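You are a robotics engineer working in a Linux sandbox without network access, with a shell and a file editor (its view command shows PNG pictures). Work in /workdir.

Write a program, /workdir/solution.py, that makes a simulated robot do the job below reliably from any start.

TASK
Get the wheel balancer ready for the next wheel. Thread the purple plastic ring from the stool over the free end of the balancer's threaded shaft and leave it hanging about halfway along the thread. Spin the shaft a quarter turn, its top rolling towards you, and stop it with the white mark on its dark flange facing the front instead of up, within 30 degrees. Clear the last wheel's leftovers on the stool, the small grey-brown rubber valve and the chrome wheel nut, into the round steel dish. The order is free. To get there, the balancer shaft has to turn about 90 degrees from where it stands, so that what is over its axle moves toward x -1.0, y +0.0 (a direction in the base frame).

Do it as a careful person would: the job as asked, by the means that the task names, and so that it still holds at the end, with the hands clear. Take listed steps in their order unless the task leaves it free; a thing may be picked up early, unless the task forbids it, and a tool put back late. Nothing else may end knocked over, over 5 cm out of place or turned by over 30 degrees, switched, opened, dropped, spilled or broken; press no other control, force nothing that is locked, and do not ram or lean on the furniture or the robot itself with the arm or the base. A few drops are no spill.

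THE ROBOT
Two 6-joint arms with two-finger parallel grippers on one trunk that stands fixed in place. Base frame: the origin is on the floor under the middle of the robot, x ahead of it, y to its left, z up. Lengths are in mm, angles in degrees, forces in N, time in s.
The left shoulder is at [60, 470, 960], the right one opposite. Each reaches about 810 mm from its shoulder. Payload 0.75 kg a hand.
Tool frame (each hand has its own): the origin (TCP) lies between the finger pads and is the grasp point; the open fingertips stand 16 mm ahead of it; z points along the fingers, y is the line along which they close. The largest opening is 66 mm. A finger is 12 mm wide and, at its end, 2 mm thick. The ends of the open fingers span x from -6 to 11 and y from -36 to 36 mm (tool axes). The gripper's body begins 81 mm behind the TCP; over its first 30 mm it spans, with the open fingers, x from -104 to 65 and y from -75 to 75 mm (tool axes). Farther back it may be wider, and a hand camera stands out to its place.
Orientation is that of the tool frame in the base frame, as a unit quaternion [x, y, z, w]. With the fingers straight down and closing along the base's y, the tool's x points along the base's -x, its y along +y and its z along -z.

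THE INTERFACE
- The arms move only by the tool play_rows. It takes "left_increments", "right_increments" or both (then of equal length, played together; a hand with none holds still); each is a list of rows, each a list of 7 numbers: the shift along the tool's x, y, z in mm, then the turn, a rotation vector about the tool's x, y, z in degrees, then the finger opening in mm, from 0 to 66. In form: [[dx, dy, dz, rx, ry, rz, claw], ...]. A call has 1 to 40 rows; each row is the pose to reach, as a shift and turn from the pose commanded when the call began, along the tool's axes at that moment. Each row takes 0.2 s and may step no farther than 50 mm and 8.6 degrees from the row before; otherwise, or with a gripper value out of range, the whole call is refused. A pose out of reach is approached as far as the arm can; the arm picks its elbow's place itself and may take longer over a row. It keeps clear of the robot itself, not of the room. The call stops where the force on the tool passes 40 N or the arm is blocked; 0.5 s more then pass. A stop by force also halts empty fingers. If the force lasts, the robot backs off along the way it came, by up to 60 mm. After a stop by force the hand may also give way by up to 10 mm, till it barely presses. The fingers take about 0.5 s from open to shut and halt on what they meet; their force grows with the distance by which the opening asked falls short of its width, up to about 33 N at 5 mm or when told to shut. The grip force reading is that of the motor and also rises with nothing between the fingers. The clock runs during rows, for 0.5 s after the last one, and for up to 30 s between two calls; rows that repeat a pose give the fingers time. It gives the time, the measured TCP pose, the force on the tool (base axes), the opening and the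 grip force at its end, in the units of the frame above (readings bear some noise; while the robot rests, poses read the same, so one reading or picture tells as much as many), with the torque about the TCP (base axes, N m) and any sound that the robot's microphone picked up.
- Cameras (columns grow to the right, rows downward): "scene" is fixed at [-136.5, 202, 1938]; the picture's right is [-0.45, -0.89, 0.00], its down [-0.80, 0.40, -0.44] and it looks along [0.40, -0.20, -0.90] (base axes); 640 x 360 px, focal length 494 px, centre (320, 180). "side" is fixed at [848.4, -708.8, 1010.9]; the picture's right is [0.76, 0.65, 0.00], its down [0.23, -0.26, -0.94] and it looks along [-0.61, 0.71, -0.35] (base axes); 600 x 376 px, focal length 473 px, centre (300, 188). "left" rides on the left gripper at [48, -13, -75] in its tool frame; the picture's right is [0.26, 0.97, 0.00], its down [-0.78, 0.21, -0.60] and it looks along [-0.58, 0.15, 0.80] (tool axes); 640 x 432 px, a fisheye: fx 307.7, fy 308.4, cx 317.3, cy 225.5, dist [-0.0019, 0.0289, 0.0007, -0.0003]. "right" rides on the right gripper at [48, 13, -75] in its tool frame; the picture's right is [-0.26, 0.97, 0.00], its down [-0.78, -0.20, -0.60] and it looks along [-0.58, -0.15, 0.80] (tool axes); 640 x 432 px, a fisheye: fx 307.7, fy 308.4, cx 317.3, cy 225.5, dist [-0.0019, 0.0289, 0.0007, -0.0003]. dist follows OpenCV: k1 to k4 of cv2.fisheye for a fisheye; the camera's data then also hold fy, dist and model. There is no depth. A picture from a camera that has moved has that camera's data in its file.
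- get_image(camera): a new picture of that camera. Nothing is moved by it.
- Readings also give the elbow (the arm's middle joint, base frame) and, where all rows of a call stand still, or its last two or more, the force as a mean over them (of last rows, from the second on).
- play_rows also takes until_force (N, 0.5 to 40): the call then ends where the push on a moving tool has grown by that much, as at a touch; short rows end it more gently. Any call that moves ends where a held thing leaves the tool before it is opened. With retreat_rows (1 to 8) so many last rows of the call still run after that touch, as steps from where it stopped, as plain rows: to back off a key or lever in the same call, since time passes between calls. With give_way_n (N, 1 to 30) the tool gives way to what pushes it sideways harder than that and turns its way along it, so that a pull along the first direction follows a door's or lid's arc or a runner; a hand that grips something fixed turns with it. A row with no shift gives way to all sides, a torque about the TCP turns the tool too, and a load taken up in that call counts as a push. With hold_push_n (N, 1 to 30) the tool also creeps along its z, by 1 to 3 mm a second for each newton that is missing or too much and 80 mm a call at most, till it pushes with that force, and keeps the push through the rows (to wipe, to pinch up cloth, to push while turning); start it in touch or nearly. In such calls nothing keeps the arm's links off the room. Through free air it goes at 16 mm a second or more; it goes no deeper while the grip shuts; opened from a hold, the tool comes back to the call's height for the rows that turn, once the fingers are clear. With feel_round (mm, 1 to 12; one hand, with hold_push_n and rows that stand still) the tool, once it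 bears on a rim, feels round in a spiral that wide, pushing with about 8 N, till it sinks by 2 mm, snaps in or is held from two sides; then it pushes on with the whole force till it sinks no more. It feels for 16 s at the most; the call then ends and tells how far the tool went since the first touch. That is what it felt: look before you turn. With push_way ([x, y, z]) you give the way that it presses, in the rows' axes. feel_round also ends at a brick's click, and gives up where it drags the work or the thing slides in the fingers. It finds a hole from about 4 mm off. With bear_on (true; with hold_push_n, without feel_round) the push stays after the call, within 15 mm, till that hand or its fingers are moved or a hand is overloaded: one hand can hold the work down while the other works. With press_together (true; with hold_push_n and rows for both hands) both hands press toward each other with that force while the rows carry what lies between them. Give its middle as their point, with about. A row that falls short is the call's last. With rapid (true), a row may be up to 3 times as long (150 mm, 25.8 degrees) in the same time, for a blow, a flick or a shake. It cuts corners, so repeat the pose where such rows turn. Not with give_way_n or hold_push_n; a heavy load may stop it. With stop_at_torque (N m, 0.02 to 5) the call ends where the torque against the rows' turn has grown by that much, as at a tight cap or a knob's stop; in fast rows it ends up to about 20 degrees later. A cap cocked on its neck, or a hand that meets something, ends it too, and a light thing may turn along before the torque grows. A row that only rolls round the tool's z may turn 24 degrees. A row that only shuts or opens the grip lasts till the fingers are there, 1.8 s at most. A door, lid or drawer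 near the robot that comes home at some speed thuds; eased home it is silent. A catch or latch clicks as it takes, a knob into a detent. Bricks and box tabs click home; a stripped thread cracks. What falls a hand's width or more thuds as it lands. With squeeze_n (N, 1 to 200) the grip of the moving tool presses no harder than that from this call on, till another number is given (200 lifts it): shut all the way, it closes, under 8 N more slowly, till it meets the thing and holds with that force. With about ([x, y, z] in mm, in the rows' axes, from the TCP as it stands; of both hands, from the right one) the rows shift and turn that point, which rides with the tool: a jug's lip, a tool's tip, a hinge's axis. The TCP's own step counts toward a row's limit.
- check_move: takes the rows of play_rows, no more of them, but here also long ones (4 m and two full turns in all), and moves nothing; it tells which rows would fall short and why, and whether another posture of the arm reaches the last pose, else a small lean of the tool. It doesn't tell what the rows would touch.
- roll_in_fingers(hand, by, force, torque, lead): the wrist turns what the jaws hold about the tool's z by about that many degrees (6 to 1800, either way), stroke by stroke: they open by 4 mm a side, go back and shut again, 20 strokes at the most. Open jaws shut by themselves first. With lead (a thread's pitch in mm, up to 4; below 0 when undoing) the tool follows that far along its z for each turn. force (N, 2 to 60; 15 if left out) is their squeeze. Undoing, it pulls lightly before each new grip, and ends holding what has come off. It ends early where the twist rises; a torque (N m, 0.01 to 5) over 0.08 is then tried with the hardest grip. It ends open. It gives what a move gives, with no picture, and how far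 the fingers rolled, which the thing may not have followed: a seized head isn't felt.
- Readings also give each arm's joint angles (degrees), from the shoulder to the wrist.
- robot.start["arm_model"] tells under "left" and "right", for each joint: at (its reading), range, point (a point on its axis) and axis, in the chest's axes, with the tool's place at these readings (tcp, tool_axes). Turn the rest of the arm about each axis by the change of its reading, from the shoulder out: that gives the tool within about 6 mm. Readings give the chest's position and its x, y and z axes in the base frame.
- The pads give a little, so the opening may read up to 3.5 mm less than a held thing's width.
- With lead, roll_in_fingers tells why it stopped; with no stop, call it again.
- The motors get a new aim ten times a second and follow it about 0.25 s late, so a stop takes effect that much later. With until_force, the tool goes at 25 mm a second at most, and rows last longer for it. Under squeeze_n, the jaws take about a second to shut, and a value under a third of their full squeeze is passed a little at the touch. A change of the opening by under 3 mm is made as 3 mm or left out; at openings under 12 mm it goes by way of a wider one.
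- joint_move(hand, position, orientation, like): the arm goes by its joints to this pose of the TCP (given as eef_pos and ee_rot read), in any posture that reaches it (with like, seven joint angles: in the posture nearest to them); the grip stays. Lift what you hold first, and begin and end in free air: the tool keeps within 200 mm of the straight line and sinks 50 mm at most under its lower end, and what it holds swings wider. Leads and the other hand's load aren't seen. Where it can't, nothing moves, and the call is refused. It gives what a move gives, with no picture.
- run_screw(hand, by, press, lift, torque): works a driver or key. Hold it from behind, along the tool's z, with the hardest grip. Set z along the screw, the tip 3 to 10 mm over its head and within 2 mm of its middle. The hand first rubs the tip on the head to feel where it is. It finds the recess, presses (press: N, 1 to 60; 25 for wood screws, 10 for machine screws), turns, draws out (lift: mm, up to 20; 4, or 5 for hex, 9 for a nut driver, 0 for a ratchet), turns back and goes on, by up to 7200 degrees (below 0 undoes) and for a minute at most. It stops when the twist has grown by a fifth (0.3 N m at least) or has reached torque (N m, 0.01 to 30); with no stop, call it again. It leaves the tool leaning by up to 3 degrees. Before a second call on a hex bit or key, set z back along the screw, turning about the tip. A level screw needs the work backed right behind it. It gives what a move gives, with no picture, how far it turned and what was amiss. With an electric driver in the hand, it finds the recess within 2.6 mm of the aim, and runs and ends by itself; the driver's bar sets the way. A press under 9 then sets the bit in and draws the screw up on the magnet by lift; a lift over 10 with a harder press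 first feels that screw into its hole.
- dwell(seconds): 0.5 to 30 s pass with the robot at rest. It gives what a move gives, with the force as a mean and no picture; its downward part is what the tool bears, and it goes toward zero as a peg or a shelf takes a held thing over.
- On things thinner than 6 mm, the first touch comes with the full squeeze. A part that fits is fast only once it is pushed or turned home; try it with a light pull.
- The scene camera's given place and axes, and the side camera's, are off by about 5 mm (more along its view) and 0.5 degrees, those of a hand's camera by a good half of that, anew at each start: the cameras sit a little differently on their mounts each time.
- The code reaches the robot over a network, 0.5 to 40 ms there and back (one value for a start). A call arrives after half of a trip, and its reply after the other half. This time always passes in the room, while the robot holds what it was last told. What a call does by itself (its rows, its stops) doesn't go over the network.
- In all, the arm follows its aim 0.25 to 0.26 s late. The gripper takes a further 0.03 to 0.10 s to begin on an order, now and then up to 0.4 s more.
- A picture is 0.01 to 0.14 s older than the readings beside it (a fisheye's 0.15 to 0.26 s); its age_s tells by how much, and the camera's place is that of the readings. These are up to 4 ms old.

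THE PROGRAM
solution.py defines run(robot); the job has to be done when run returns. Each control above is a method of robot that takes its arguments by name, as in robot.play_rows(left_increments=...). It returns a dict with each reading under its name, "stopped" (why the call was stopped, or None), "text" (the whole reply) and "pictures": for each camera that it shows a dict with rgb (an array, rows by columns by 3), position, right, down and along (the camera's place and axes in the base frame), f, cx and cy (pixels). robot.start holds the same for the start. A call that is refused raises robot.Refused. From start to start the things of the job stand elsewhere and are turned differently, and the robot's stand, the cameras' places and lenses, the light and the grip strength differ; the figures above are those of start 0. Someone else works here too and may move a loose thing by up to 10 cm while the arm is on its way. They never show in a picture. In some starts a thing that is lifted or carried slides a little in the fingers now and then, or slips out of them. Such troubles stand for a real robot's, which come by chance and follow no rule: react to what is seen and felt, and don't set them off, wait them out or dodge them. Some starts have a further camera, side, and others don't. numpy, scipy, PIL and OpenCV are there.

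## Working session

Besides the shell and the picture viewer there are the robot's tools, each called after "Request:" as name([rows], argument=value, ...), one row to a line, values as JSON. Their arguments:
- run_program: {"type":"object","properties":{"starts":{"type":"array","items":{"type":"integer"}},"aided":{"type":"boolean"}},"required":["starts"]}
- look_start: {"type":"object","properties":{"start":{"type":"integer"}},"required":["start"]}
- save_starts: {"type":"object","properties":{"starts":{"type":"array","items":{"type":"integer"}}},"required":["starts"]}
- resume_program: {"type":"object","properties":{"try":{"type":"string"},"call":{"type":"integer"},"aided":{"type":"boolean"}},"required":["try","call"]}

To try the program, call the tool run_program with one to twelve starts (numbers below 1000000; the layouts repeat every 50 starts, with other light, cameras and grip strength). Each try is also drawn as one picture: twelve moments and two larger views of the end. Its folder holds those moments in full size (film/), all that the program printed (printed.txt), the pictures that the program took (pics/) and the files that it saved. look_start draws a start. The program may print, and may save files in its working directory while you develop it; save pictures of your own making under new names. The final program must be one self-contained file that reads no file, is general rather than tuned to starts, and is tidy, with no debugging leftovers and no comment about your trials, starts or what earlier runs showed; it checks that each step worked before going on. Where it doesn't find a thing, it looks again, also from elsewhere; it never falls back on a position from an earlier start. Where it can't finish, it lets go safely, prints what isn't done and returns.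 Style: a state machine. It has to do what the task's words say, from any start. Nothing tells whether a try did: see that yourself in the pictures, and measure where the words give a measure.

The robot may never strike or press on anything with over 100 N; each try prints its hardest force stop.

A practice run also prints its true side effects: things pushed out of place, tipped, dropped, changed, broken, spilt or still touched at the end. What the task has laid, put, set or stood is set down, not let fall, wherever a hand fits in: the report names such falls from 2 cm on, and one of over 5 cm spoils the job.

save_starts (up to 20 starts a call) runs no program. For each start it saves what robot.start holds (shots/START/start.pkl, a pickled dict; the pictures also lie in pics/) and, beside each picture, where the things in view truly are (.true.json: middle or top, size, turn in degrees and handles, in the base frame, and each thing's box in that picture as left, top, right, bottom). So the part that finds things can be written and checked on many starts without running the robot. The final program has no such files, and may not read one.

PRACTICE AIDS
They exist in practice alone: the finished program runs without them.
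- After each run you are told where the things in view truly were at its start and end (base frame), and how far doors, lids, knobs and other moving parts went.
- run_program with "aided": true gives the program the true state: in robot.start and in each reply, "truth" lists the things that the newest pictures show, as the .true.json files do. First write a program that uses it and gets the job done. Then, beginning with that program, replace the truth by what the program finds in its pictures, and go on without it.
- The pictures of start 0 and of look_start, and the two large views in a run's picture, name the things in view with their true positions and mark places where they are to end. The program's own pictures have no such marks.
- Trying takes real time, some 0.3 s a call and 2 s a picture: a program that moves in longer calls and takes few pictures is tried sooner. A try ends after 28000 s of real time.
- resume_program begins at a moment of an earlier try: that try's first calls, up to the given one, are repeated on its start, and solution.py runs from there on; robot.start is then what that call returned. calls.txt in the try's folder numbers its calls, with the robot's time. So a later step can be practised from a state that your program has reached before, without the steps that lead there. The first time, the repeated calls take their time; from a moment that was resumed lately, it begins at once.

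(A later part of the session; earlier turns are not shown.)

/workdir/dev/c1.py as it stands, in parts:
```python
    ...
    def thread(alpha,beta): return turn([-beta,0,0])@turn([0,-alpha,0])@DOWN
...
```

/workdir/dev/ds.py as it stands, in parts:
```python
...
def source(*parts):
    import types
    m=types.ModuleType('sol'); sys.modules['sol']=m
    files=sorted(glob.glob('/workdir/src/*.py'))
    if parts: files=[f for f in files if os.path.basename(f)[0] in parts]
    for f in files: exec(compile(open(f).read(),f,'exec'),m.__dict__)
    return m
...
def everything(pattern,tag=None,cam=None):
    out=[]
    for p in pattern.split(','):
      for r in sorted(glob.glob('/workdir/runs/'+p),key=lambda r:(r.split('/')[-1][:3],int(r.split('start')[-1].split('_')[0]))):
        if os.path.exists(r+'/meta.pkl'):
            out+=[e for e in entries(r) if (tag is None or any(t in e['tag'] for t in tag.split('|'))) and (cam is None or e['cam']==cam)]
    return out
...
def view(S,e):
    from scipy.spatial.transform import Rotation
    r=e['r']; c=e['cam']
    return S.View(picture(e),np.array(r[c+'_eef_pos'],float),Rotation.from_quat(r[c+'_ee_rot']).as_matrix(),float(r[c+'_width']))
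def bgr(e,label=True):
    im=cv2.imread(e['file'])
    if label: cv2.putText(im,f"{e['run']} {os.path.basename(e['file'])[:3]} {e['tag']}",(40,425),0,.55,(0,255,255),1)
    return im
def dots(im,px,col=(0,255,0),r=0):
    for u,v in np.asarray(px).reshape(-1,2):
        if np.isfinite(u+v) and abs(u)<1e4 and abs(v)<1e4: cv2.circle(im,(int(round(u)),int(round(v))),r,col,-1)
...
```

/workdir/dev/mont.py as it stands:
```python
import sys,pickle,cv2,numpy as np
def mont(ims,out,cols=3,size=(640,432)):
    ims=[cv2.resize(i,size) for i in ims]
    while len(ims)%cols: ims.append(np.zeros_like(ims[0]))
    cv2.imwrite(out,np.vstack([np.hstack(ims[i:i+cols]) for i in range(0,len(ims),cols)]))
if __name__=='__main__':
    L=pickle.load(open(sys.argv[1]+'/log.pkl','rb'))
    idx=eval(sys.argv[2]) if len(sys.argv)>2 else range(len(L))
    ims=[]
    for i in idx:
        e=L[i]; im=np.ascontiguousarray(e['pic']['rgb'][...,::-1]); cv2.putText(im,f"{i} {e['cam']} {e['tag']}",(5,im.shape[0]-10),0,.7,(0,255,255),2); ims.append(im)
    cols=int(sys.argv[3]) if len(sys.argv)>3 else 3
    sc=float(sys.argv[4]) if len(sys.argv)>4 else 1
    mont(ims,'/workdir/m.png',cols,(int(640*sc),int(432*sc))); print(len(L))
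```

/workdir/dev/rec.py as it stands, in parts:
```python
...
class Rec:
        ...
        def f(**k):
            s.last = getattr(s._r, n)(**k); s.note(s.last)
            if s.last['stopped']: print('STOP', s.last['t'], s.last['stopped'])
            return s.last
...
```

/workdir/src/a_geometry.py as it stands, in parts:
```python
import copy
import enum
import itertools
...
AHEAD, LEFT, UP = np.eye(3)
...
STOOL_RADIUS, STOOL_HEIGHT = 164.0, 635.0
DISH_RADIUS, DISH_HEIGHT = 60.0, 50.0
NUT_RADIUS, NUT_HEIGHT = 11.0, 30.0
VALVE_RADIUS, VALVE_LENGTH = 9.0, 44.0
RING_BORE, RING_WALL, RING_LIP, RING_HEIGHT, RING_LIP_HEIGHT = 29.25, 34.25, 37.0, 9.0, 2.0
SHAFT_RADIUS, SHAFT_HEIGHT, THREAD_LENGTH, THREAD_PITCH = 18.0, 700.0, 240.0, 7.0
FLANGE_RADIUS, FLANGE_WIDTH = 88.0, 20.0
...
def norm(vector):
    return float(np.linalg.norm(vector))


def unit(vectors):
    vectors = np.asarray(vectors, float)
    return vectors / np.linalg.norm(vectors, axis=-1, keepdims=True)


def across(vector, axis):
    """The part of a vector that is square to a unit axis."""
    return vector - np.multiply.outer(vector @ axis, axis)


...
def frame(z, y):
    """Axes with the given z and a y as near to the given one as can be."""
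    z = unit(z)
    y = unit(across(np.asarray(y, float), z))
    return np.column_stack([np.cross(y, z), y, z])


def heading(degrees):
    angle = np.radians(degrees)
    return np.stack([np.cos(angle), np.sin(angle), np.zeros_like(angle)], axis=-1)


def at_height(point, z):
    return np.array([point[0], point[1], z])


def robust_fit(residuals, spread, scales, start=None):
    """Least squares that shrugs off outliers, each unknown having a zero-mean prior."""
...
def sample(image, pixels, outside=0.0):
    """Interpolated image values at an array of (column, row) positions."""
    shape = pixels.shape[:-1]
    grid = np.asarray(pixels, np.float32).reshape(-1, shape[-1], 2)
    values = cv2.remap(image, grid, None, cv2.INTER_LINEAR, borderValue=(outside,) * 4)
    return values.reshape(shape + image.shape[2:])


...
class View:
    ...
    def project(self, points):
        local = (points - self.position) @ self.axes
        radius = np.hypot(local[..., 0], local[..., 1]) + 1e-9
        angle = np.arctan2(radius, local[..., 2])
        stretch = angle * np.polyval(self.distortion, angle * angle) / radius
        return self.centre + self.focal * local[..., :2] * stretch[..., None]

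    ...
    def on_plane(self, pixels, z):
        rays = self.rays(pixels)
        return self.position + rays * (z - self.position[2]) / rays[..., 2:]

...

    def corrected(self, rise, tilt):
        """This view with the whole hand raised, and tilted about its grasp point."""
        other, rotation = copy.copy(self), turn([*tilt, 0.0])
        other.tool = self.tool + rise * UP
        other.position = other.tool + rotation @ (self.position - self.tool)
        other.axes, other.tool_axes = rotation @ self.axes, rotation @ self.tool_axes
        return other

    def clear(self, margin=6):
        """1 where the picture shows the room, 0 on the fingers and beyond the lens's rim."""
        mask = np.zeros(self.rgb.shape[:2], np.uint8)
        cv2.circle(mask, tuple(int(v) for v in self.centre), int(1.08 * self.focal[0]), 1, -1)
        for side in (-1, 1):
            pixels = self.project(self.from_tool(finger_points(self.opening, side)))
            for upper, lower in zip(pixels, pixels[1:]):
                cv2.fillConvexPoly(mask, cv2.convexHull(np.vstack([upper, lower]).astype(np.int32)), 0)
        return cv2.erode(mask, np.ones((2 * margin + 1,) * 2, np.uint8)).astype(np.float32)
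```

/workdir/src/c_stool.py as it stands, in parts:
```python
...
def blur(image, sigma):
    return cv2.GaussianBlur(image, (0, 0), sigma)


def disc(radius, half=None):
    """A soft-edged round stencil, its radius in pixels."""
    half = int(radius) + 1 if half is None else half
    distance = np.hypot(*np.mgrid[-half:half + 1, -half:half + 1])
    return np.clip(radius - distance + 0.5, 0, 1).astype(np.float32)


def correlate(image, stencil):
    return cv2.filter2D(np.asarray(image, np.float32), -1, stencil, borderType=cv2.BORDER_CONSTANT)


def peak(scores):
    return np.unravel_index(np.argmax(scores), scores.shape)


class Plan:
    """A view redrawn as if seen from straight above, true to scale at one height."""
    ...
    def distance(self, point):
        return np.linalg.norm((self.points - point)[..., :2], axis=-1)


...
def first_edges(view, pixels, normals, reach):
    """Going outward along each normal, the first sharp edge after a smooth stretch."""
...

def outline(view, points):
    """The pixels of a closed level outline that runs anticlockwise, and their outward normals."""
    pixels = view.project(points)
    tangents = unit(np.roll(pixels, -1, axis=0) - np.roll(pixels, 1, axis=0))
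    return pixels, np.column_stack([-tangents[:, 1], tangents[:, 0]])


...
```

View /workdir/m.png

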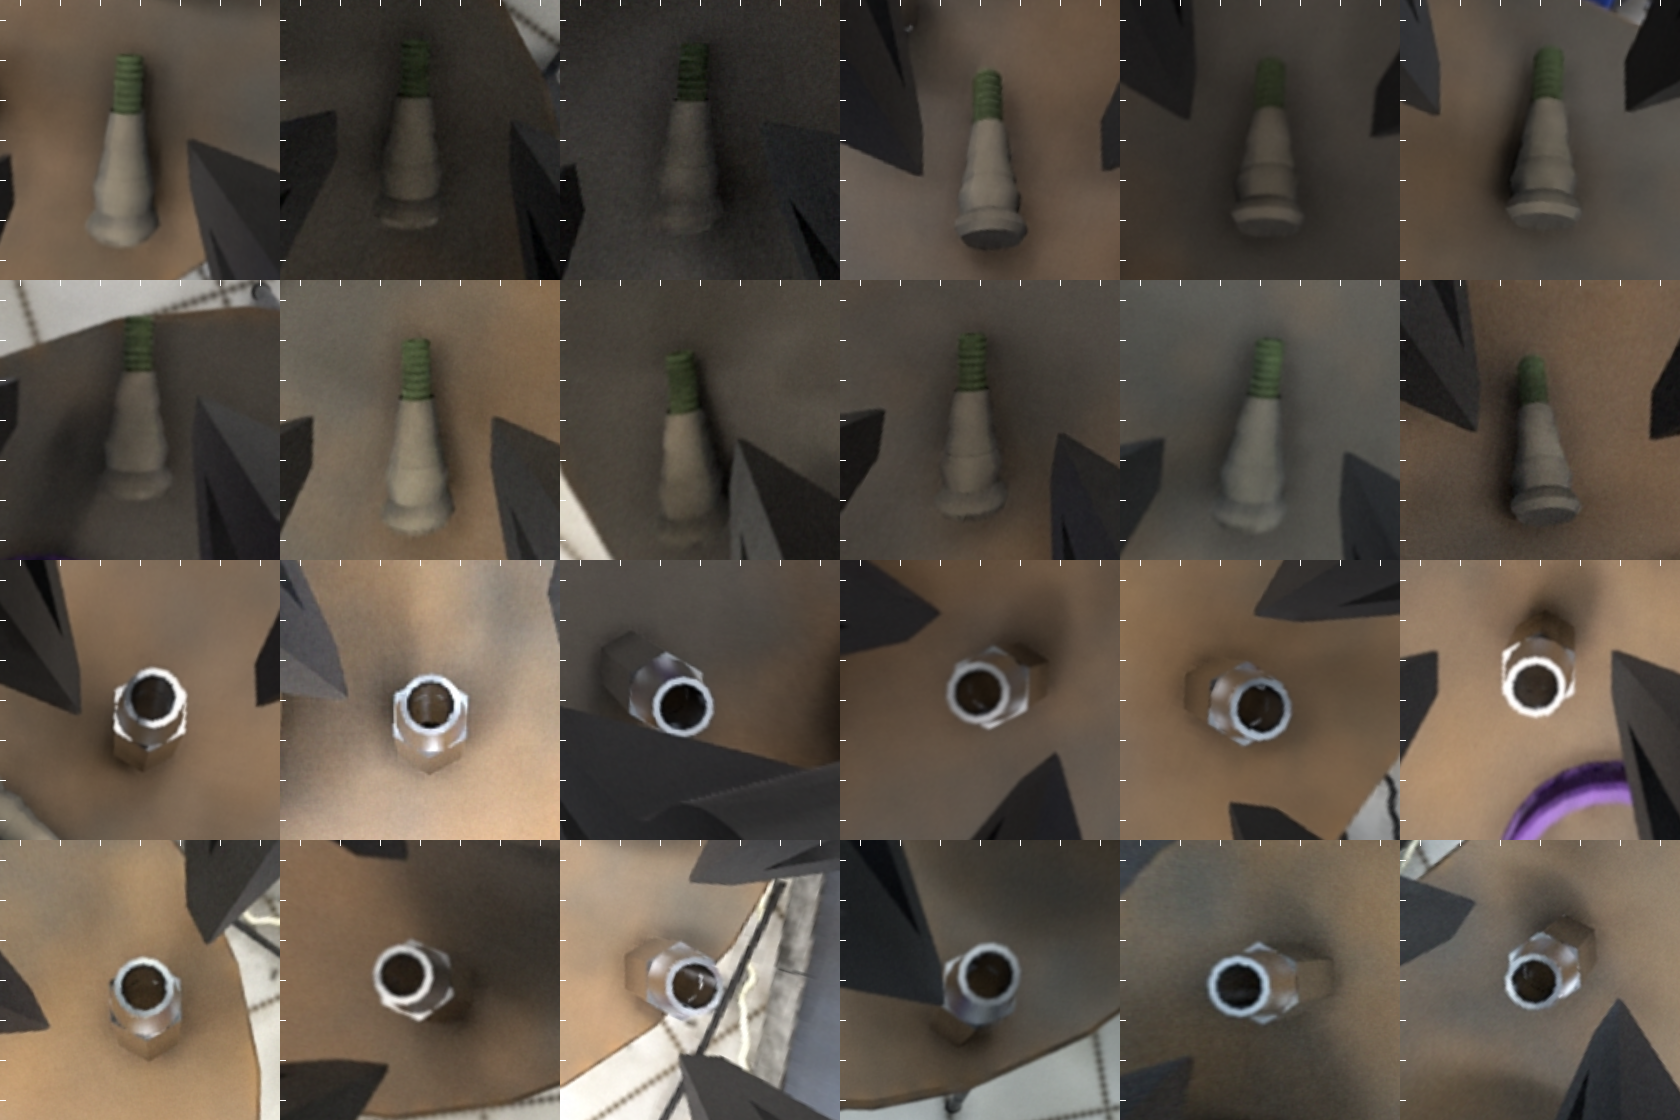

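```bash
cd /workdir; python3 - <<'EOF'
s=open('src/a_geometry.py').read()
i=s.index('    def corrected'); j=s.index('    def clear')
s=s[:i]+s[j:]
s=s.replace('import copy\n','')
open('src/a_geometry.py','w').write(s)
s=open('src/c_stool.py').read()
i=s.index('def outline')
s=s[:i]+'''def find_stool(view, guess):
    """The seat's centre, from its rim near where a guess puts it; or None."""
    circle = heading(np.arange(0, 360, 1.5))

    def rim(x):
        return view.project(guess + [x[0], x[1], 0] + (STOOL_RADIUS + x[2]) * circle)

    x, support = np.zeros(3), 0
    for reach, scales in ((45, (10, 4)), (20, (4, 2)), (8, (1.5,))):
        pixels = rim(x)
        tangents = unit(np.roll(pixels, -1, axis=0) - np.roll(pixels, 1, axis=0))
        normals = np.column_stack([-tangents[:, 1], tangents[:, 0]])
        edges, usable = first_edges(view, pixels, normals, reach)
        if usable.sum() < 25:
            return None

        def misses(x):
            return np.sum((rim(x) - edges) * normals, axis=1)[usable]

        x = robust_fit(misses, [30, 30, 1], scales, x)
        support = np.sum(np.abs(misses(x)) < 2) / len(circle)
    return guess + [x[0], x[1], 0] if support > 0.15 and abs(x[2]) < 12 else None


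@dataclass
class Sighting:
    centre: np.ndarray
    score: float
    axis: np.ndarray = None  # The long side of a thing that lies.


def brightness(plan):
    return np.log(plan.rgb[..., 1] + plan.rgb[..., 2] + 30)


def mean_over(plan, feature, region):
    """The mean of a feature over a region round each point, counting hidden parts as unknown."""
    stencil = np.asarray(region, np.float32) / np.sum(region)
    share = correlate(plan.seen, stencil)
    return np.where(share > 0.4, correlate(feature * plan.seen, stencil) / np.maximum(share, 0.4), np.nan)


def offsets(plan, half, degrees=0.0):
    """Distances along and across a heading, for the points of a stencil."""
    count = int(half / plan.step)
    x, y = np.mgrid[-count:count + 1, -count:count + 1] * plan.step
    along = heading(degrees)
    return x * along[0] + y * along[1], y * along[0] - x * along[1]


def sectors(plan, inner, outer, count):
    x, y = offsets(plan, outer + 1)
    band = np.clip(np.minimum(np.hypot(x, y) - inner, outer - np.hypot(x, y)) / plan.step + 0.5, 0, 1)
    index = ((np.arctan2(y, x) / (2 * np.pi) + 0.5) * count).astype(int) % count
    return [band * (index == k) for k in range(count)]


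def best_of(plan, scores, allowed, axis=None):
    scores = np.where(allowed(plan.points) & np.isfinite(scores), scores, -9)
    return Sighting(plan.points[peak(scores)], float(scores.max()), axis)


def find_dish(view, stool):
    """A pale disc over the seat with a sharp edge all round; or None."""
    plan = Plan(view, stool + DISH_HEIGHT * UP, 200, 1.5)
    red, _, blue = np.moveaxis(plan.rgb, -1, 0)
    light = blur(brightness(plan), 0.7)
    over_seat = np.linalg.norm(view.on_plane(plan.pixels, STOOL_HEIGHT) - stool, axis=-1) < STOOL_RADIUS - 8
    warmth = (red - blue) / (red + blue + 20)
    seat = plan.seen & over_seat
    if seat.sum() < 1000:
        return None
    paleness = np.clip((light - np.percentile(light[seat], 20)) / 0.5, 0, 1)
    paleness *= np.clip((np.percentile(warmth[seat], 80) - warmth) / 0.1, 0, 1)
    pale = correlate((paleness - 0.4) * seat, disc(55 / plan.step)) / disc(55 / plan.step).sum()
    edges = np.minimum(np.hypot(*np.gradient(light)) / 0.08, 1)
    arcs = np.array([mean_over(plan, edges, arc) for arc in sectors(plan, 57, 61, 12)])
    sharp = np.where(np.isfinite(arcs), arcs, 0.35).mean(axis=0)
    dish = best_of(plan, sharp + np.minimum(pale, 0.25),
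                   lambda p: np.linalg.norm((p - stool)[..., :2], axis=-1) < STOOL_RADIUS - 35)
    return dish if dish.score > 0.6 else None


def find_standing_nut(view, centre, half, allowed):
    """A bright annulus round a dark bore."""
    plan = Plan(view, at_height(centre, STOOL_HEIGHT + NUT_HEIGHT), half + 12, 0.5 + half / 400)
    light = brightness(plan)
    bore = mean_over(plan, light, disc(4.5 / plan.step))
    arcs = np.array([mean_over(plan, light, arc) for arc in sectors(plan, 6, 7.8, 8)])
    arcs = np.sort(np.where(np.isfinite(arcs), arcs, bore + 0.1), axis=0)
    nut = best_of(plan, arcs[:4].mean(axis=0) - bore, allowed)
    nut.centre = at_height(nut.centre, STOOL_HEIGHT + NUT_HEIGHT / 2)
    return nut


def find_valve(view, centre, half, allowed):
    """A green tip on a body that is paler than its flanks."""
    def greenness(plan):
        red, green, blue = np.moveaxis(plan.rgb, -1, 0)
        return (green - 0.55 * red - 0.45 * blue) / (red + green + blue + 30) * 10

    plan = Plan(view, at_height(centre, STOOL_HEIGHT + VALVE_RADIUS), half + 30, 1.2)
    green = greenness(plan)
    around = np.fmax.reduce([mean_over(plan, green, arc) for arc in sectors(plan, 11, 16, 4)])
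    tip = best_of(plan, mean_over(plan, green, disc(3.5 / plan.step)) - around, allowed)
    plan = Plan(view, tip.centre, 44, 0.7)
    green, light, sightings = greenness(plan), brightness(plan), []
    for degrees in np.arange(0.0, 360, 6):
        along, side = offsets(plan, 38, degrees)
        side = np.abs(side)
        body, width = (along > 8) & (along < 35), 4.3 + 0.15 * (along - 7)
        stem = mean_over(plan, green, (np.abs(along) < 6.5) & (side < 3.2))
        flanks = [body & (side > width + 0.5) & (side < width + 3.5) & half_plane
                  for half_plane in (offsets(plan, 38, degrees)[1] > 0, offsets(plan, 38, degrees)[1] < 0)]
        contrast = mean_over(plan, light, body & (side < width - 1))
        contrast = contrast - np.fmax(*[mean_over(plan, light, flank) for flank in flanks])
        sighting = best_of(plan, stem + 1.5 * contrast, lambda p: plan.distance(tip.centre) < 6, heading(degrees))
        sightings.append(sighting)
    valve = max(sightings, key=lambda sighting: sighting.score)
    return Sighting(valve.centre + 15.5 * valve.axis, tip.score, valve.axis)


'''
open('src/c_stool.py','w').write(s)
EOF
cat > dev/t_things.py <<'EOF'
from ds import *
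import time
S=source()
E=everything(sys.argv[1],sys.argv[2],cam='right'); R={}
for e in E:
    v=view(S,e); T=e['truth']; X,P,_=T['balancer shaft']['pivot']; st=np.array([X-20,P-560,635.]); t0=time.time()
    s=S.find_stool(v,st); o=f"{e['run'][4:]:8s}{e['tag'][:3]+e['tag'][-4:]} "
    o+='stool None ' if s is None else f'st {(s-st)[:2].round()} '
    if s is None: s=st
    d=S.find_dish(v,s); td=np.array(T['steel parts dish']['centre'])
    if 'overview' in e['tag'] or 'dish' in e['tag']: o+='dish None ' if d is None else f'dish {(d.centre-td-(s-st))[:2].round()} {d.score:.2f} '
    dc=td+(s-st)
    def allowed(p):
        top=v.on_plane(v.project(p),685)
        return (np.linalg.norm((p-s)[...,:2],axis=-1)<158)&(np.linalg.norm((top-dc)[...,:2],axis=-1)>68)&(np.linalg.norm((p-dc)[...,:2],axis=-1)>64)
    if 'overview' in e['tag'] or 'nut' in e['tag']:
        tn=np.array(T['chrome wheel nut']['centre'])
        n=S.find_standing_nut(v,s,160,allowed); n2=S.find_standing_nut(v,s,160,lambda p:allowed(p)&(np.linalg.norm((p-n.centre)[...,:2],axis=-1)>15))
        o+=f'nut {(n.centre-tn-(s-st))[:2].round()} {n.score:.2f}/{n2.score:.2f} '
    if 'overview' in e['tag'] or 'valve' in e['tag']:
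        tv=T['perished snap-in valve']; n=S.find_valve(v,s,160,allowed); n2=S.find_valve(v,s,160,lambda p:allowed(p)&(np.linalg.norm((p-n.centre)[...,:2],axis=-1)>28))
        a=(np.degrees(np.arctan2(n.axis[1],n.axis[0]))-tv['yaw']-90+180)%360-180
        o+=f"valve {(n.centre-tv['centre']-(s-st))[:2].round()} a{a:.0f} {n.score:.2f}/{n2.score:.2f} "
    print(o,'%.1fs'%(time.time()-t0))
EOF
python3 dev/t_things.py '008*,009*' 'overview|dish'
```

```text
start0  oveview st [  0. -20.] dish [-0. -2.] 1.04 nut [-3.  0.] 0.87/0.18 valve [-4. -3.] a7 0.52/0.05  2.3s
start0  stehigh stool None dish [ 2. -0.] 0.94  0.1s
start1  oveview st [-13.   9.] dish [ 2. -6.] 1.04 nut [ 2. -1.] 1.38/0.22 valve [1. 1.] a-1 0.50/0.07  2.3s
start1  stehigh st [-23.   1.] dish [22. -1.] 0.97  0.1s
start2  oveview st [ 5. -3.] dish [-1. -0.] 0.96 nut [-1. -2.] 1.04/0.26 valve [-2.  3.] a2 0.52/0.09  2.3s
start2  stehigh stool None dish [0. 1.] 0.98  0.1s
start3  oveview st [-26.  13.] dish [ 4. -0.] 1.13 nut [ 9. -5.] 1.43/0.35 valve [ 5. -3.] a3 0.55/0.19  2.4s
start3  stehigh st [-2.  2.] dish [ 4. -4.] 0.98  0.1s
start4  oveview st [-20.  37.] dish [ 4. -6.] 1.08 nut [ 0. -7.] 0.59/0.25 valve [-32.  81.] a161 0.70/0.49  2.5s
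start4  stehigh st [-9. 21.] dish [  6. -20.] 0.95  0.1s
start5  oveview st [-15. -10.] dish [ 5. -4.] 0.99 nut [-2. -2.] 1.11/0.17 valve [-4.  2.] a-5 0.53/0.05  2.2s
start5  stehigh st [-16.  -8.] dish [16.  8.] 0.80  0.1s
start6  oveview st [-8. 13.] dish [-0. -2.] 0.97 nut [ 1. -2.] 0.67/0.31 valve [ 2. -2.] a-2 0.49/0.05  2.3s
start6  stehigh stool None dish [2. 3.] 1.03  0.1s
start7  oveview st [-13.   5.] dish [-2.  0.] 1.01 nut [5. 3.] 0.83/0.38 valve [ 5. -2.] a3 0.51/0.11  2.2s
start7  stehigh stool None dish [ 0. -3.] 1.03  0.1s
start8  oveview st [-11.  12.] dish [-2.  6.] 1.08 nut [ 9. 10.] 0.60/0.20 valve [  9. -14.] a3 0.50/0.08  2.2s
start8  stehigh st [ 2. -6.] dish [2. 6.] 0.88  0.1s
start9  oveview st [ -0. -24.] dish [-2.  2.] 1.05 nut [-2.  3.] 0.91/0.27 valve [1. 3.] a-2 0.53/0.05  2.2s
start9  stehigh st [  1. -13.] dish [ 1. 10.] 0.93  0.1s
start10 oveview st [ 5. 10.] dish [  5. -12.] 0.99 nut [ -9. -13.] 0.44/0.21 valve [-81. 135.] a44 0.58/0.51  2.2s
start10 stehigh stool None dish [ 8. 14.] 0.88  0.1s
start11 oveview st [ 4. 23.] dish [-4. -0.] 1.11 nut [ 6. -8.] 1.28/0.27 valve [-224.  150.] a9 0.62/0.54  2.2s
start11 stehigh st [ 5. 12.] dish [-6. -6.] 0.78  0.1s
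start12 oveview st [22. -4.] dish [-8.  4.] 0.93 nut [-0.  3.] 0.74/0.19 valve [-2.  0.] a0 0.50/0.07  2.3s
start12 stehigh stool None dish [ 0. 10.] 0.97  0.1s
start13 oveview st [ 24. -36.] dish [-4.  6.] 1.00 nut [-0.  4.] 0.94/0.29 valve [-4.  2.] a-1 0.54/0.09  2.3s
start13 stehigh st [10. -9.] dish [-8. 11.] 0.79  0.1s
```

```bash
cd /workdir; python3 - <<'EOF'
s=open('src/c_stool.py').read()
s=s.replace('''        return (green - 0.55 * red - 0.45 * blue) / (red + green + blue + 30) * 10
''','''        green = (green - 0.55 * red - 0.45 * blue) / (red + green + blue + 30) * 10
        return np.maximum(green - np.median(green[plan.seen].tolist() or [0]), 0)
''')
open('src/c_stool.py','w').write(s)
EOF
cat > dev/t_things2.py <<'EOF'
from ds import *
import time
S=source()
E=everything(sys.argv[1],'nut|valve|dish',cam='right')
for run in dict.fromkeys(e['run'] for e in E):
  o=''
  for e in [e for e in E if e['run']==run]:
    v=view(S,e); T=e['truth']
    if 'dish' in e['tag']:
        X,P,_=T['balancer shaft']['pivot']; st=np.array([X-20,P-560,635.]); d=S.find_dish(v,st+[15,-15,0]); o+=f"D {(d.centre-T['steel parts dish']['centre'])[:2].round()} {d.score:.2f}"; continue
    t=T['chrome wheel nut' if 'nut' in e['tag'] else 'perished snap-in valve']; c=np.array(t['centre']); f=S.find_standing_nut if 'nut' in e['tag'] else S.find_valve
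    al=lambda p:np.linalg.norm((p-c)[...,:2],axis=-1)<55
    n=f(v,c,55,al); n2=f(v,c,55,lambda p:al(p)&(np.linalg.norm((p-c)[...,:2],axis=-1)>30))
    o+=f"{(n.centre-c)[:2].round().astype(int)} {n.score:.2f}/{n2.score:.2f} "
    if n.axis is not None: o+='a%.0f '%((np.degrees(np.arctan2(n.axis[1],n.axis[0]))-t['yaw']-90+180)%360-180)
    o+='| '
  print(run[9:],o)
EOF
python3 dev/t_things2.py '008*,009*' & python3 dev/t_things.py '008*,009*' 'overview' | cut -c 1-8,68-; wait
```

```text
start0  87/0.18 valve [-4. -3.] a7 0.52/0.05  2.4s
start1  38/0.22 valve [1. 1.] a5 0.49/0.05  2.2s
start2  /0.26 valve [-2.  3.] a2 0.52/0.06  2.7s
start3  43/0.35 valve [ 5. -3.] a3 0.52/0.06  2.4s
start4  59/0.25 valve [ 2. -5.] a-1 0.49/0.03  2.4s
start5  11/0.17 valve [-4.  2.] a-5 0.53/0.05  2.3s
start6  /0.31 valve [ 2. -2.] a-2 0.49/0.05  2.3s
start7  /0.38 valve [ 5. -2.] a3 0.50/0.05  2.3s
start8  60/0.20 valve [  9. -14.] a3 0.49/0.05  2.3s
start9  91/0.27 valve [1. 3.] a-2 0.53/0.02  2.5s
start10 0.44/0.21 valve [-8.  6.] a-4 0.51/0.03  2.3s
start11 /0.27 valve [4. 4.] a3 0.49/0.06  2.3s
start12 /0.19 valve [-2.  0.] a0 0.50/0.06  2.3s
start13 94/0.29 valve [-4.  2.] a-1 0.52/0.07  2.2s
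0 [-3  1] 1.49/0.14 | [-3  1] 0.98/0.17 | [-5 -4] 0.65/0.04 a-5 | [-4 -2] 0.67/0.04 a-5 | D [ 2. -0.] 0.94
1 [-1 -1] 1.23/0.19 | [ 0 -2] 0.59/0.03 a-1 | [ 1 -3] 0.63/0.03 a-1 | D [-2.  2.] 0.97
2 [-1 -3] 1.14/0.12 | [-1 -3] 0.95/0.14 | [-2 -1] 0.64/0.04 a-4 | [-3 -1] 0.68/0.06 a-4 | D [0. 1.] 0.98
3 [-3 -4] 1.09/0.12 | [-1 -5] 1.76/0.19 | [ 0 -3] 0.66/0.05 a-3 | [ 2 -4] 0.66/0.04 a-3 | D [ 2. -0.] 0.99
4 [2 2] 1.19/0.06 | [ 2 -1] 1.29/0.13 | [-5  3] 0.62/0.02 a-1 | [-2 -1] 0.62/0.02 a-1 | D [-2.  2.] 0.95
5 [-3 -1] 1.13/0.13 | [-1 -2] 1.18/0.14 | [-4  0] 0.65/0.02 a1 | [-2 -1] 0.65/0.03 a1 | D [-1. -2.] 0.83
6 [4 1] 1.31/0.11 | [4 0] 1.31/0.14 | [-4 -1] 0.63/0.02 a-2 | [-3 -2] 0.62/0.01 a-2 | D [2. 3.] 1.03
7 [-3 -1] 1.11/0.17 | [-1 -1] 1.12/0.16 | [-1 -3] 0.67/0.05 a-3 | [-1 -3] 0.68/0.04 a-3 | D [ 0. -3.] 1.03
8 [-5 -2] 1.38/0.05 | [-4 -2] 1.41/0.05 | [-4 -5] 0.63/0.02 a3 | [-3 -5] 0.67/0.02 a3 | D [ 4. -0.] 0.89
9 [-1 -3] 1.06/0.17 | [-1 -2] 0.93/0.13 | [-1 -5] 0.66/0.02 a-2 | [-1 -3] 0.65/0.02 a-2 | D [ 1. -4.] 0.94
10 [1 4] 1.29/0.13 | [1 2] 1.29/0.27 | [1 4] 0.63/0.02 a-4 | [2 1] 0.65/0.01 a-10 | D [ 8. 14.] 0.91
11 [-14   9] 1.52/0.17 | [2 6] 0.66/0.07 a9 | [1 6] 0.64/0.03 a9 | D [0. 6.] 0.78
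12 [4 2] 1.45/0.09 | [4 4] 1.47/0.12 | [4 1] 0.63/0.02 a6 | [1 1] 0.62/0.02 a6 | D [ 0. 10.] 0.97
13 [ 3 -2] 1.07/0.09 | [1 1] 1.18/0.22 | [0 2] 0.66/0.03 a-1 | [-2  6] 0.69/0.04 a-1 | D [2. 2.] 0.78
```

```bash
cd /workdir; python3 dev/ds.py '009*' gauge 3 0.85 0:9
```

```text
9
```

View /workdir/m.png

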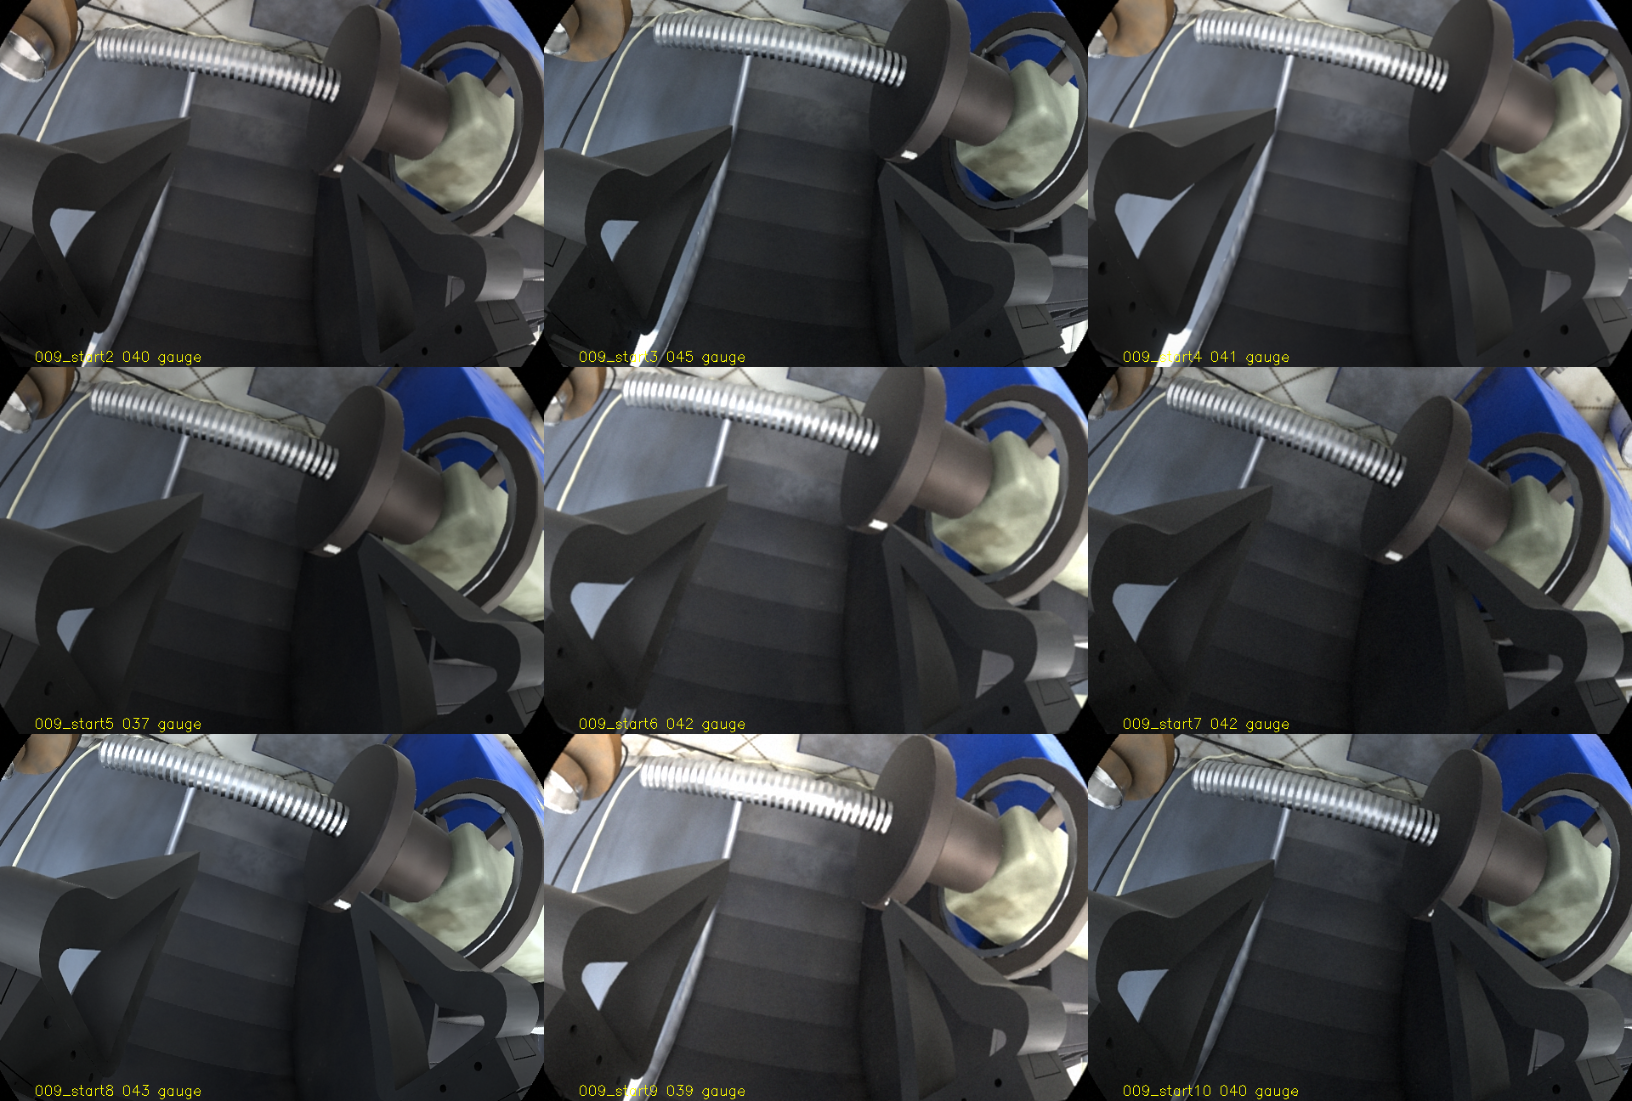

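```bash
cd /workdir; cat > dev/t_unwrap.py <<'EOF'
from ds import *
S=source(); ims=[]
for e in everything('009*','gauge|overtip|attip')[:12]:
    v=view(S,e); X,P,_=e['truth']['balancer shaft']['pivot']; c=np.array([X,P-170,700.])
    n=S.unit(S.across(v.position-c,S.LEFT)); b=np.cross(n,S.LEFT)
    Pts=c+np.arange(-45,45,.4)[:,None,None]*b+np.arange(-170,170,.4)[None,:,None]*S.LEFT
    ims.append(S.sample(v.rgb,v.project(Pts))[...,::-1].astype(np.uint8))
mont(ims,'m.png',2,(850,225))
EOF
python3 dev/t_unwrap.py
```

```text
(no output)
```

View /workdir/m.png

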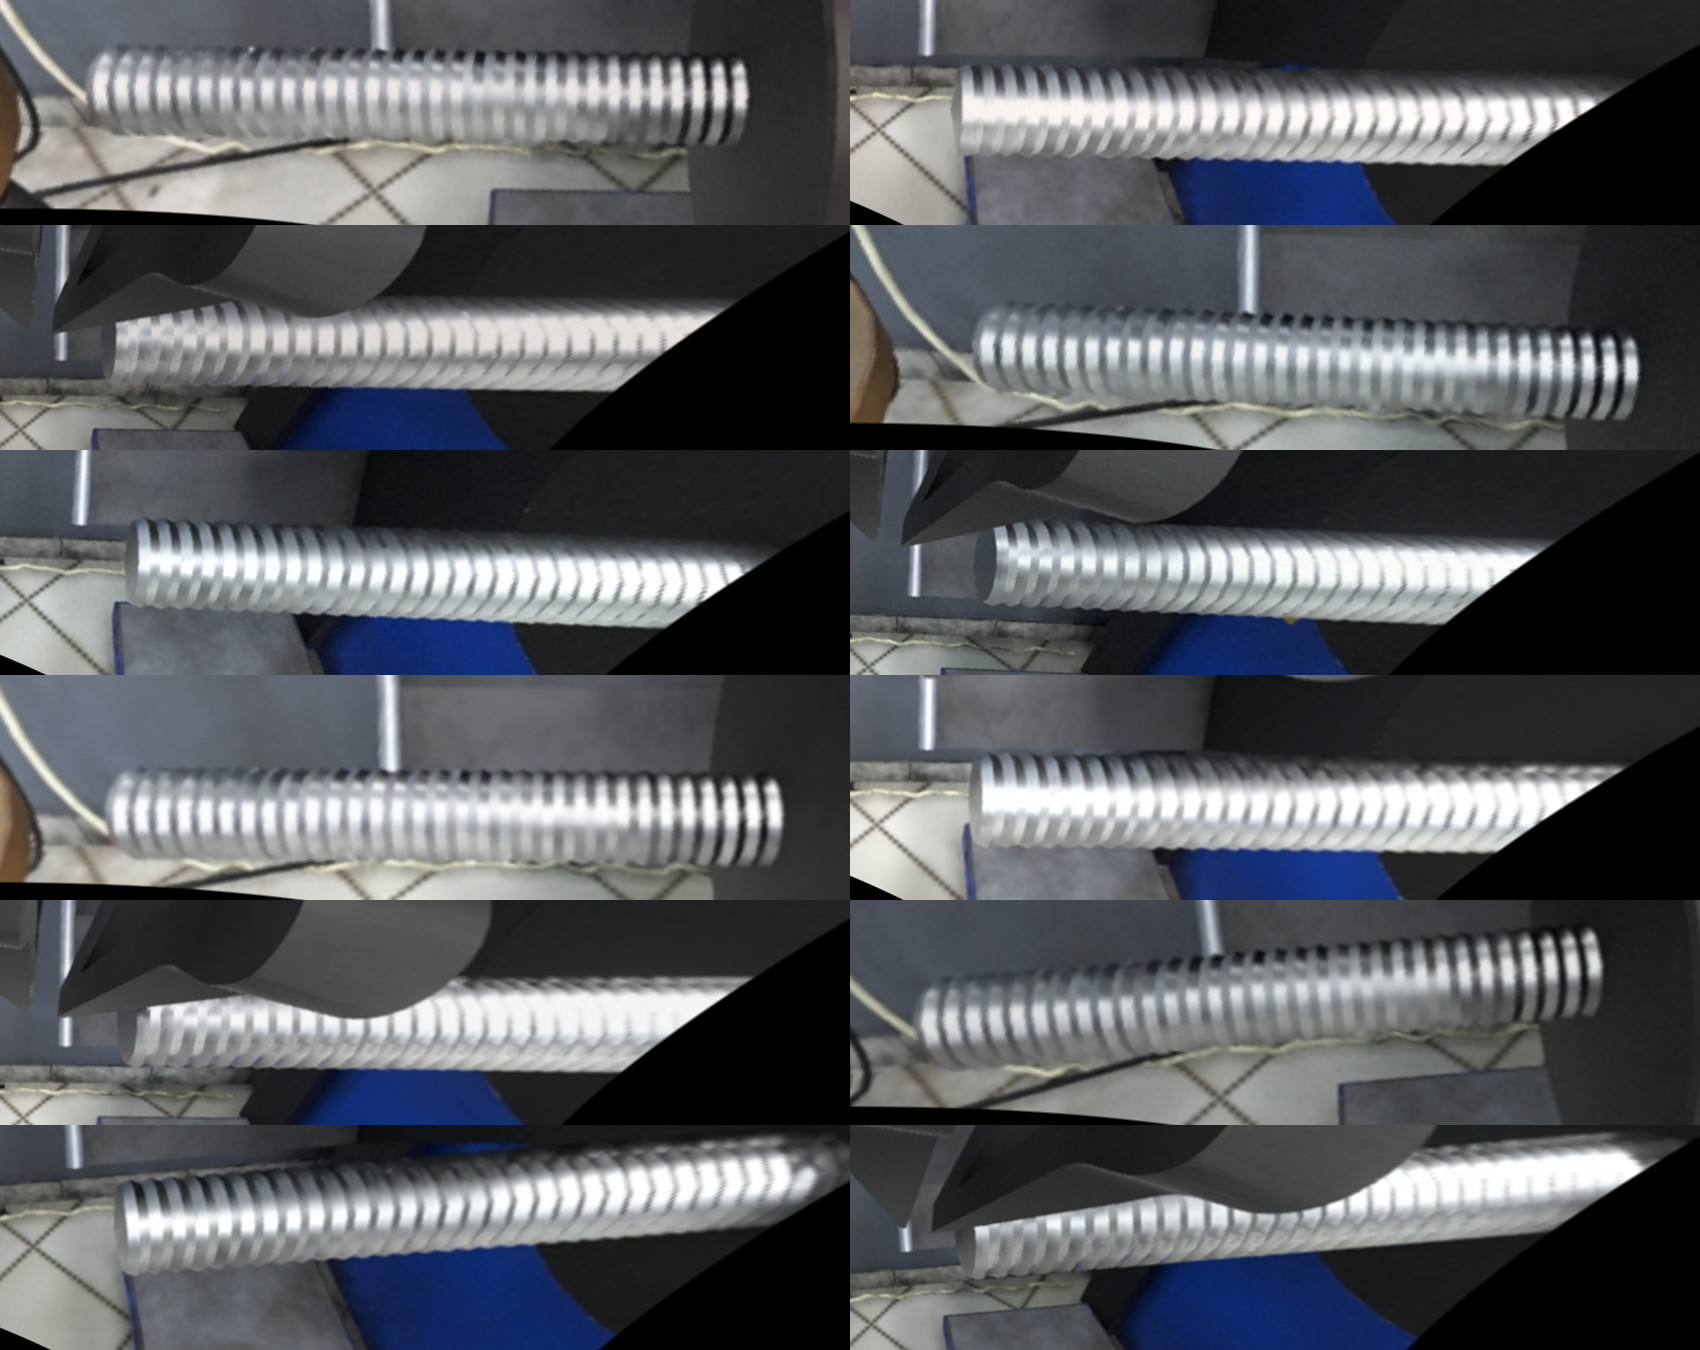

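```bash
cd /workdir; sed -i 's/= 18.0, 700.0, 240.0, 7.0/= 18.0, 700.0, 240.0, 8.0/' src/a_geometry.py
cat > src/e_shaft.py <<'EOF'
# ---------------------------------------------------------------- seeing the shaft

@dataclass
class Shaft:
    middle: np.ndarray  # Of the thread.
    axis: np.ndarray  # From the free end toward the flange.
    score: float

    def at(self, along):
        return self.middle + along * self.axis


def ridges(view, points):
    """The thread's ripple along the rows of a 1 mm grid: its complex amplitude and its purity."""
    pixels = view.project(points)
    seen = sample(view.clear(8), pixels) > 0.99
    light = np.log(sample(view.rgb.mean(axis=-1), pixels) + 40)
    detail = (light - ndimage.gaussian_filter1d(light, THREAD_PITCH / 2, axis=1)) * seen
    wave = detail * np.exp(-2j * np.pi * np.arange(points.shape[1]) / THREAD_PITCH)
    wave = ndimage.gaussian_filter(wave, (1.2, THREAD_PITCH))
    purity = np.abs(wave) / (np.sqrt(ndimage.gaussian_filter(detail ** 2, (1.2, THREAD_PITCH))) + 0.01)
    return wave, (purity - 0.3) * seen


def best_band(purity, width, slopes):
    """The score, grid place and slope of the thread-sized band with the purest ripple."""
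    half = int(THREAD_LENGTH / 2)
    side, along = np.mgrid[-width // 2 - 22:width // 2 + 23, -half:half + 1]
    bands = []
    for slope in slopes:
        stencil = np.clip(width / 2 + 0.5 - np.abs(side - along * np.tan(np.radians(slope))), 0, 1)
        scores = correlate(purity, (stencil / stencil.sum()).astype(np.float32))
        bands.append((float(scores.max()), peak(scores), slope))
    return max(bands)


def spot_shaft(view):
    """Roughly where the thread lies, or None."""
    plan = Plan(view, np.array([440.0, 160.0, SHAFT_HEIGHT + 12]), 280, 1.0)
    score, place, slope = best_band(ridges(view, plan.points)[1], 40, np.arange(-8, 9, 2))
    axis = unit(LEFT + np.tan(np.radians(slope)) * AHEAD)
    middle = plan.points[place] + unit(plan.points[place] - view.position) * 14
    return Shaft(middle, axis, score) if score > 0.06 else None


def find_shaft(view, guess):
    """The thread's pose near a guess: sideways from its outline, in depth from its pitch. Or None."""
    shaft = Shaft(guess, LEFT, 0.0)
    side, along = np.mgrid[-55:56, -185:186]
    bulge = np.sqrt(np.maximum((SHAFT_RADIUS - 1) ** 2 - side ** 2, 0))
    for slopes in (np.arange(-8, 9, 2), np.arange(-2, 2.1, 0.5), np.arange(-1, 1.1, 0.25), [0.0]):
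        toward = unit(across(view.position - shaft.middle, shaft.axis))
        sideways = np.cross(toward, shaft.axis)
        points = shaft.at(along[..., None]) + side[..., None] * sideways + bulge[..., None] * toward
        wave, purity = ridges(view, points)
        score, place, slope = best_band(purity, 2 * int(SHAFT_RADIUS), slopes)
        if score < 0.05:
            return None
        middle = shaft.at(along[place]) + side[place] * sideways
        inside = (np.abs(side - side[place]) < 13) & (np.abs(along - along[place]) < 115) & (purity > 0.1)
        phasor = unit_phase(wave) * inside
        drift = np.angle(np.sum(phasor[:, 24:] * np.conj(phasor[:, :-24]))) / 24
        scale = 1 + drift * THREAD_PITCH / (2 * np.pi)
        shaft = Shaft(view.position + scale * (middle - view.position),
                      unit(shaft.axis + np.tan(np.radians(slope)) * sideways), score)
    return shaft if shaft.score > 0.08 else None


def unit_phase(wave):
    return wave / (np.abs(wave) + 1e-9)


def round_shaft(degrees):
    """The direction that many degrees from straight up toward the robot."""
    angle = np.radians(np.asarray(degrees, float))[..., None]
    return np.cos(angle) * UP - np.sin(angle) * AHEAD


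def find_mark(view, shaft):
    """The white mark's angle from straight up toward the robot, or None."""
    flange = shaft.at(THREAD_LENGTH / 2 + FLANGE_WIDTH / 2)
    angles = np.arange(-90, 200, np.degrees(1 / FLANGE_RADIUS))
    outward = unit(across(round_shaft(angles), shaft.axis))[:, None]
    points = flange + FLANGE_RADIUS * outward + np.arange(-35, 36.0)[:, None] * shaft.axis
    pixels = view.project(points)
    light = np.log(sample(view.rgb.min(axis=-1), pixels) + 20)
    rows, columns = np.mgrid[-16:17, -16:17]
    around = [(np.abs(a) < 8) & (sign * b > 11) for a, b in ((rows, columns), (columns, rows)) for sign in (-1, 1)]
    contrast = cv2.blur(light, (5, 5)) - np.max([correlate(light, (r / r.sum()).astype(np.float32)) for r in around], axis=0)
    facing = np.sum(unit(view.position - points) * outward, axis=-1) > 0.25
    contrast *= facing * sample(view.clear(3), pixels)
    contrast[:, :19] = contrast[:, -19:] = 0
    return (float(angles[peak(contrast)[0]]), contrast.max(), peak(contrast)[1] - 35) if contrast.max() > 0.1 else None


EOF
cat > dev/t_shaft.py <<'EOF'
from ds import *
import time
S=source()
E=everything(sys.argv[1],cam='left'); ims=[]
for run in dict.fromkeys(e['run'] for e in E):
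  o=''
  for e in [e for e in E if e['run']==run]:
    v=view(S,e); X,P,_=e['truth']['balancer shaft']['pivot']; c=np.array([X,P-170,700.]); t0=time.time()
    if e['tag']=='cal':
        s=S.spot_shaft(v); o+='spot None |' if s is None else f'spot {(s.middle-c).round().astype(int)} {s.score:.2f} |'; continue
    s=S.find_shaft(v,c+[8,-10,5])
    if s is None: o+=' None |'; continue
    foot=lambda m,a:S.norm(S.across(m-v.position,a))
    o+=f" {(s.middle-c).round().astype(int)} d{foot(s.middle,s.axis)-foot(c,S.LEFT):.1f} {s.score:.2f}"
    if e['tag']=='gauge':
        m=S.find_mark(v,s); o+=' mark '+('None' if m is None else '%.0f %.2f %d'%m)
    o+=' |'
    if len(ims)<9 and e['tag']!='attip':
        im=bgr(e); b=S.frame(s.axis,S.UP); circ=S.heading(np.arange(0,360,6.))@b.T
        for a in (-120,0,120): dots(im,v.project(s.at(a)+18*circ))
        for a in (120,140): dots(im,v.project(s.at(a)+88*circ),(0,0,255))
        ims.append(im[:260])
  print(run[9:],o,'%.1fs'%(time.time()-t0))
mont(ims,'m.png',3,(640,260))
EOF
python3 dev/t_shaft.py '008*,009*'
```

```text
0 spot [ 0 -5 -1] 0.16 | [-9 -4  4] d-9.3 0.19 mark -5 1.11 3 | None | None | 0.0s
1 spot [6 3 0] 0.17 | [-6 -8  6] d-8.2 0.18 mark 11 0.20 -2 | None | None | 0.0s
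2 spot [ 1 15  0] 0.12 | [8 5 2] d3.7 0.18 mark -11 1.18 1 | [ -1 -12  -1] d-0.3 0.10 | None | 0.0s
3 spot [-10 -18  -1] 0.14 | [-6 21 -8] d2.5 0.20 mark -14 1.18 1 | None | None | 0.0s
4 spot [-12 -13  -1] 0.17 | [-9 16 -6] d-1.4 0.20 mark -7 0.35 15 | None | None | 0.0s
5 spot [17 13  0] 0.16 | [ 1  3 10] d-6.2 0.20 mark -2 1.39 6 | [ 5 -8 11] d-5.6 0.14 | None | 0.0s
6 spot [  2 -18  -1] 0.18 | [-16  -6   2] d-11.6 0.17 mark -4 1.23 5 | None | None | 0.0s
7 spot [28 11  0] 0.15 | [  3 -16  14] d-7.3 0.20 mark -1 1.34 5 | None | None | 0.0s
8 spot [  3 -11  -1] 0.15 | [-8 11 -3] d-3.2 0.17 mark -3 1.28 -1 | None | None | 0.0s
9 spot [-1  0 -1] 0.14 | [-1 11  3] d-2.4 0.13 mark -11 0.59 -4 | None | None | 0.0s
10 spot [ 5 13  0] 0.13 | [ 7 15  5] d1.6 0.22 mark 37 0.14 -2 | None | None | 0.0s
11 spot [-3 -7 -1] 0.16 | [-10 -10   2] d-7.9 0.20 mark -6 1.37 5 | None | None | 0.0s
12 spot [2 3 0] 0.16 | [-3  3  8] d-7.4 0.21 mark -5 1.22 -1 | None | None | 0.0s
13 spot [13 16  0] 0.11 | [6 2 7] d-0.6 0.19 mark -3 1.42 1 | [  5 -11   5] d-0.6 0.08 | None | 0.0s
```

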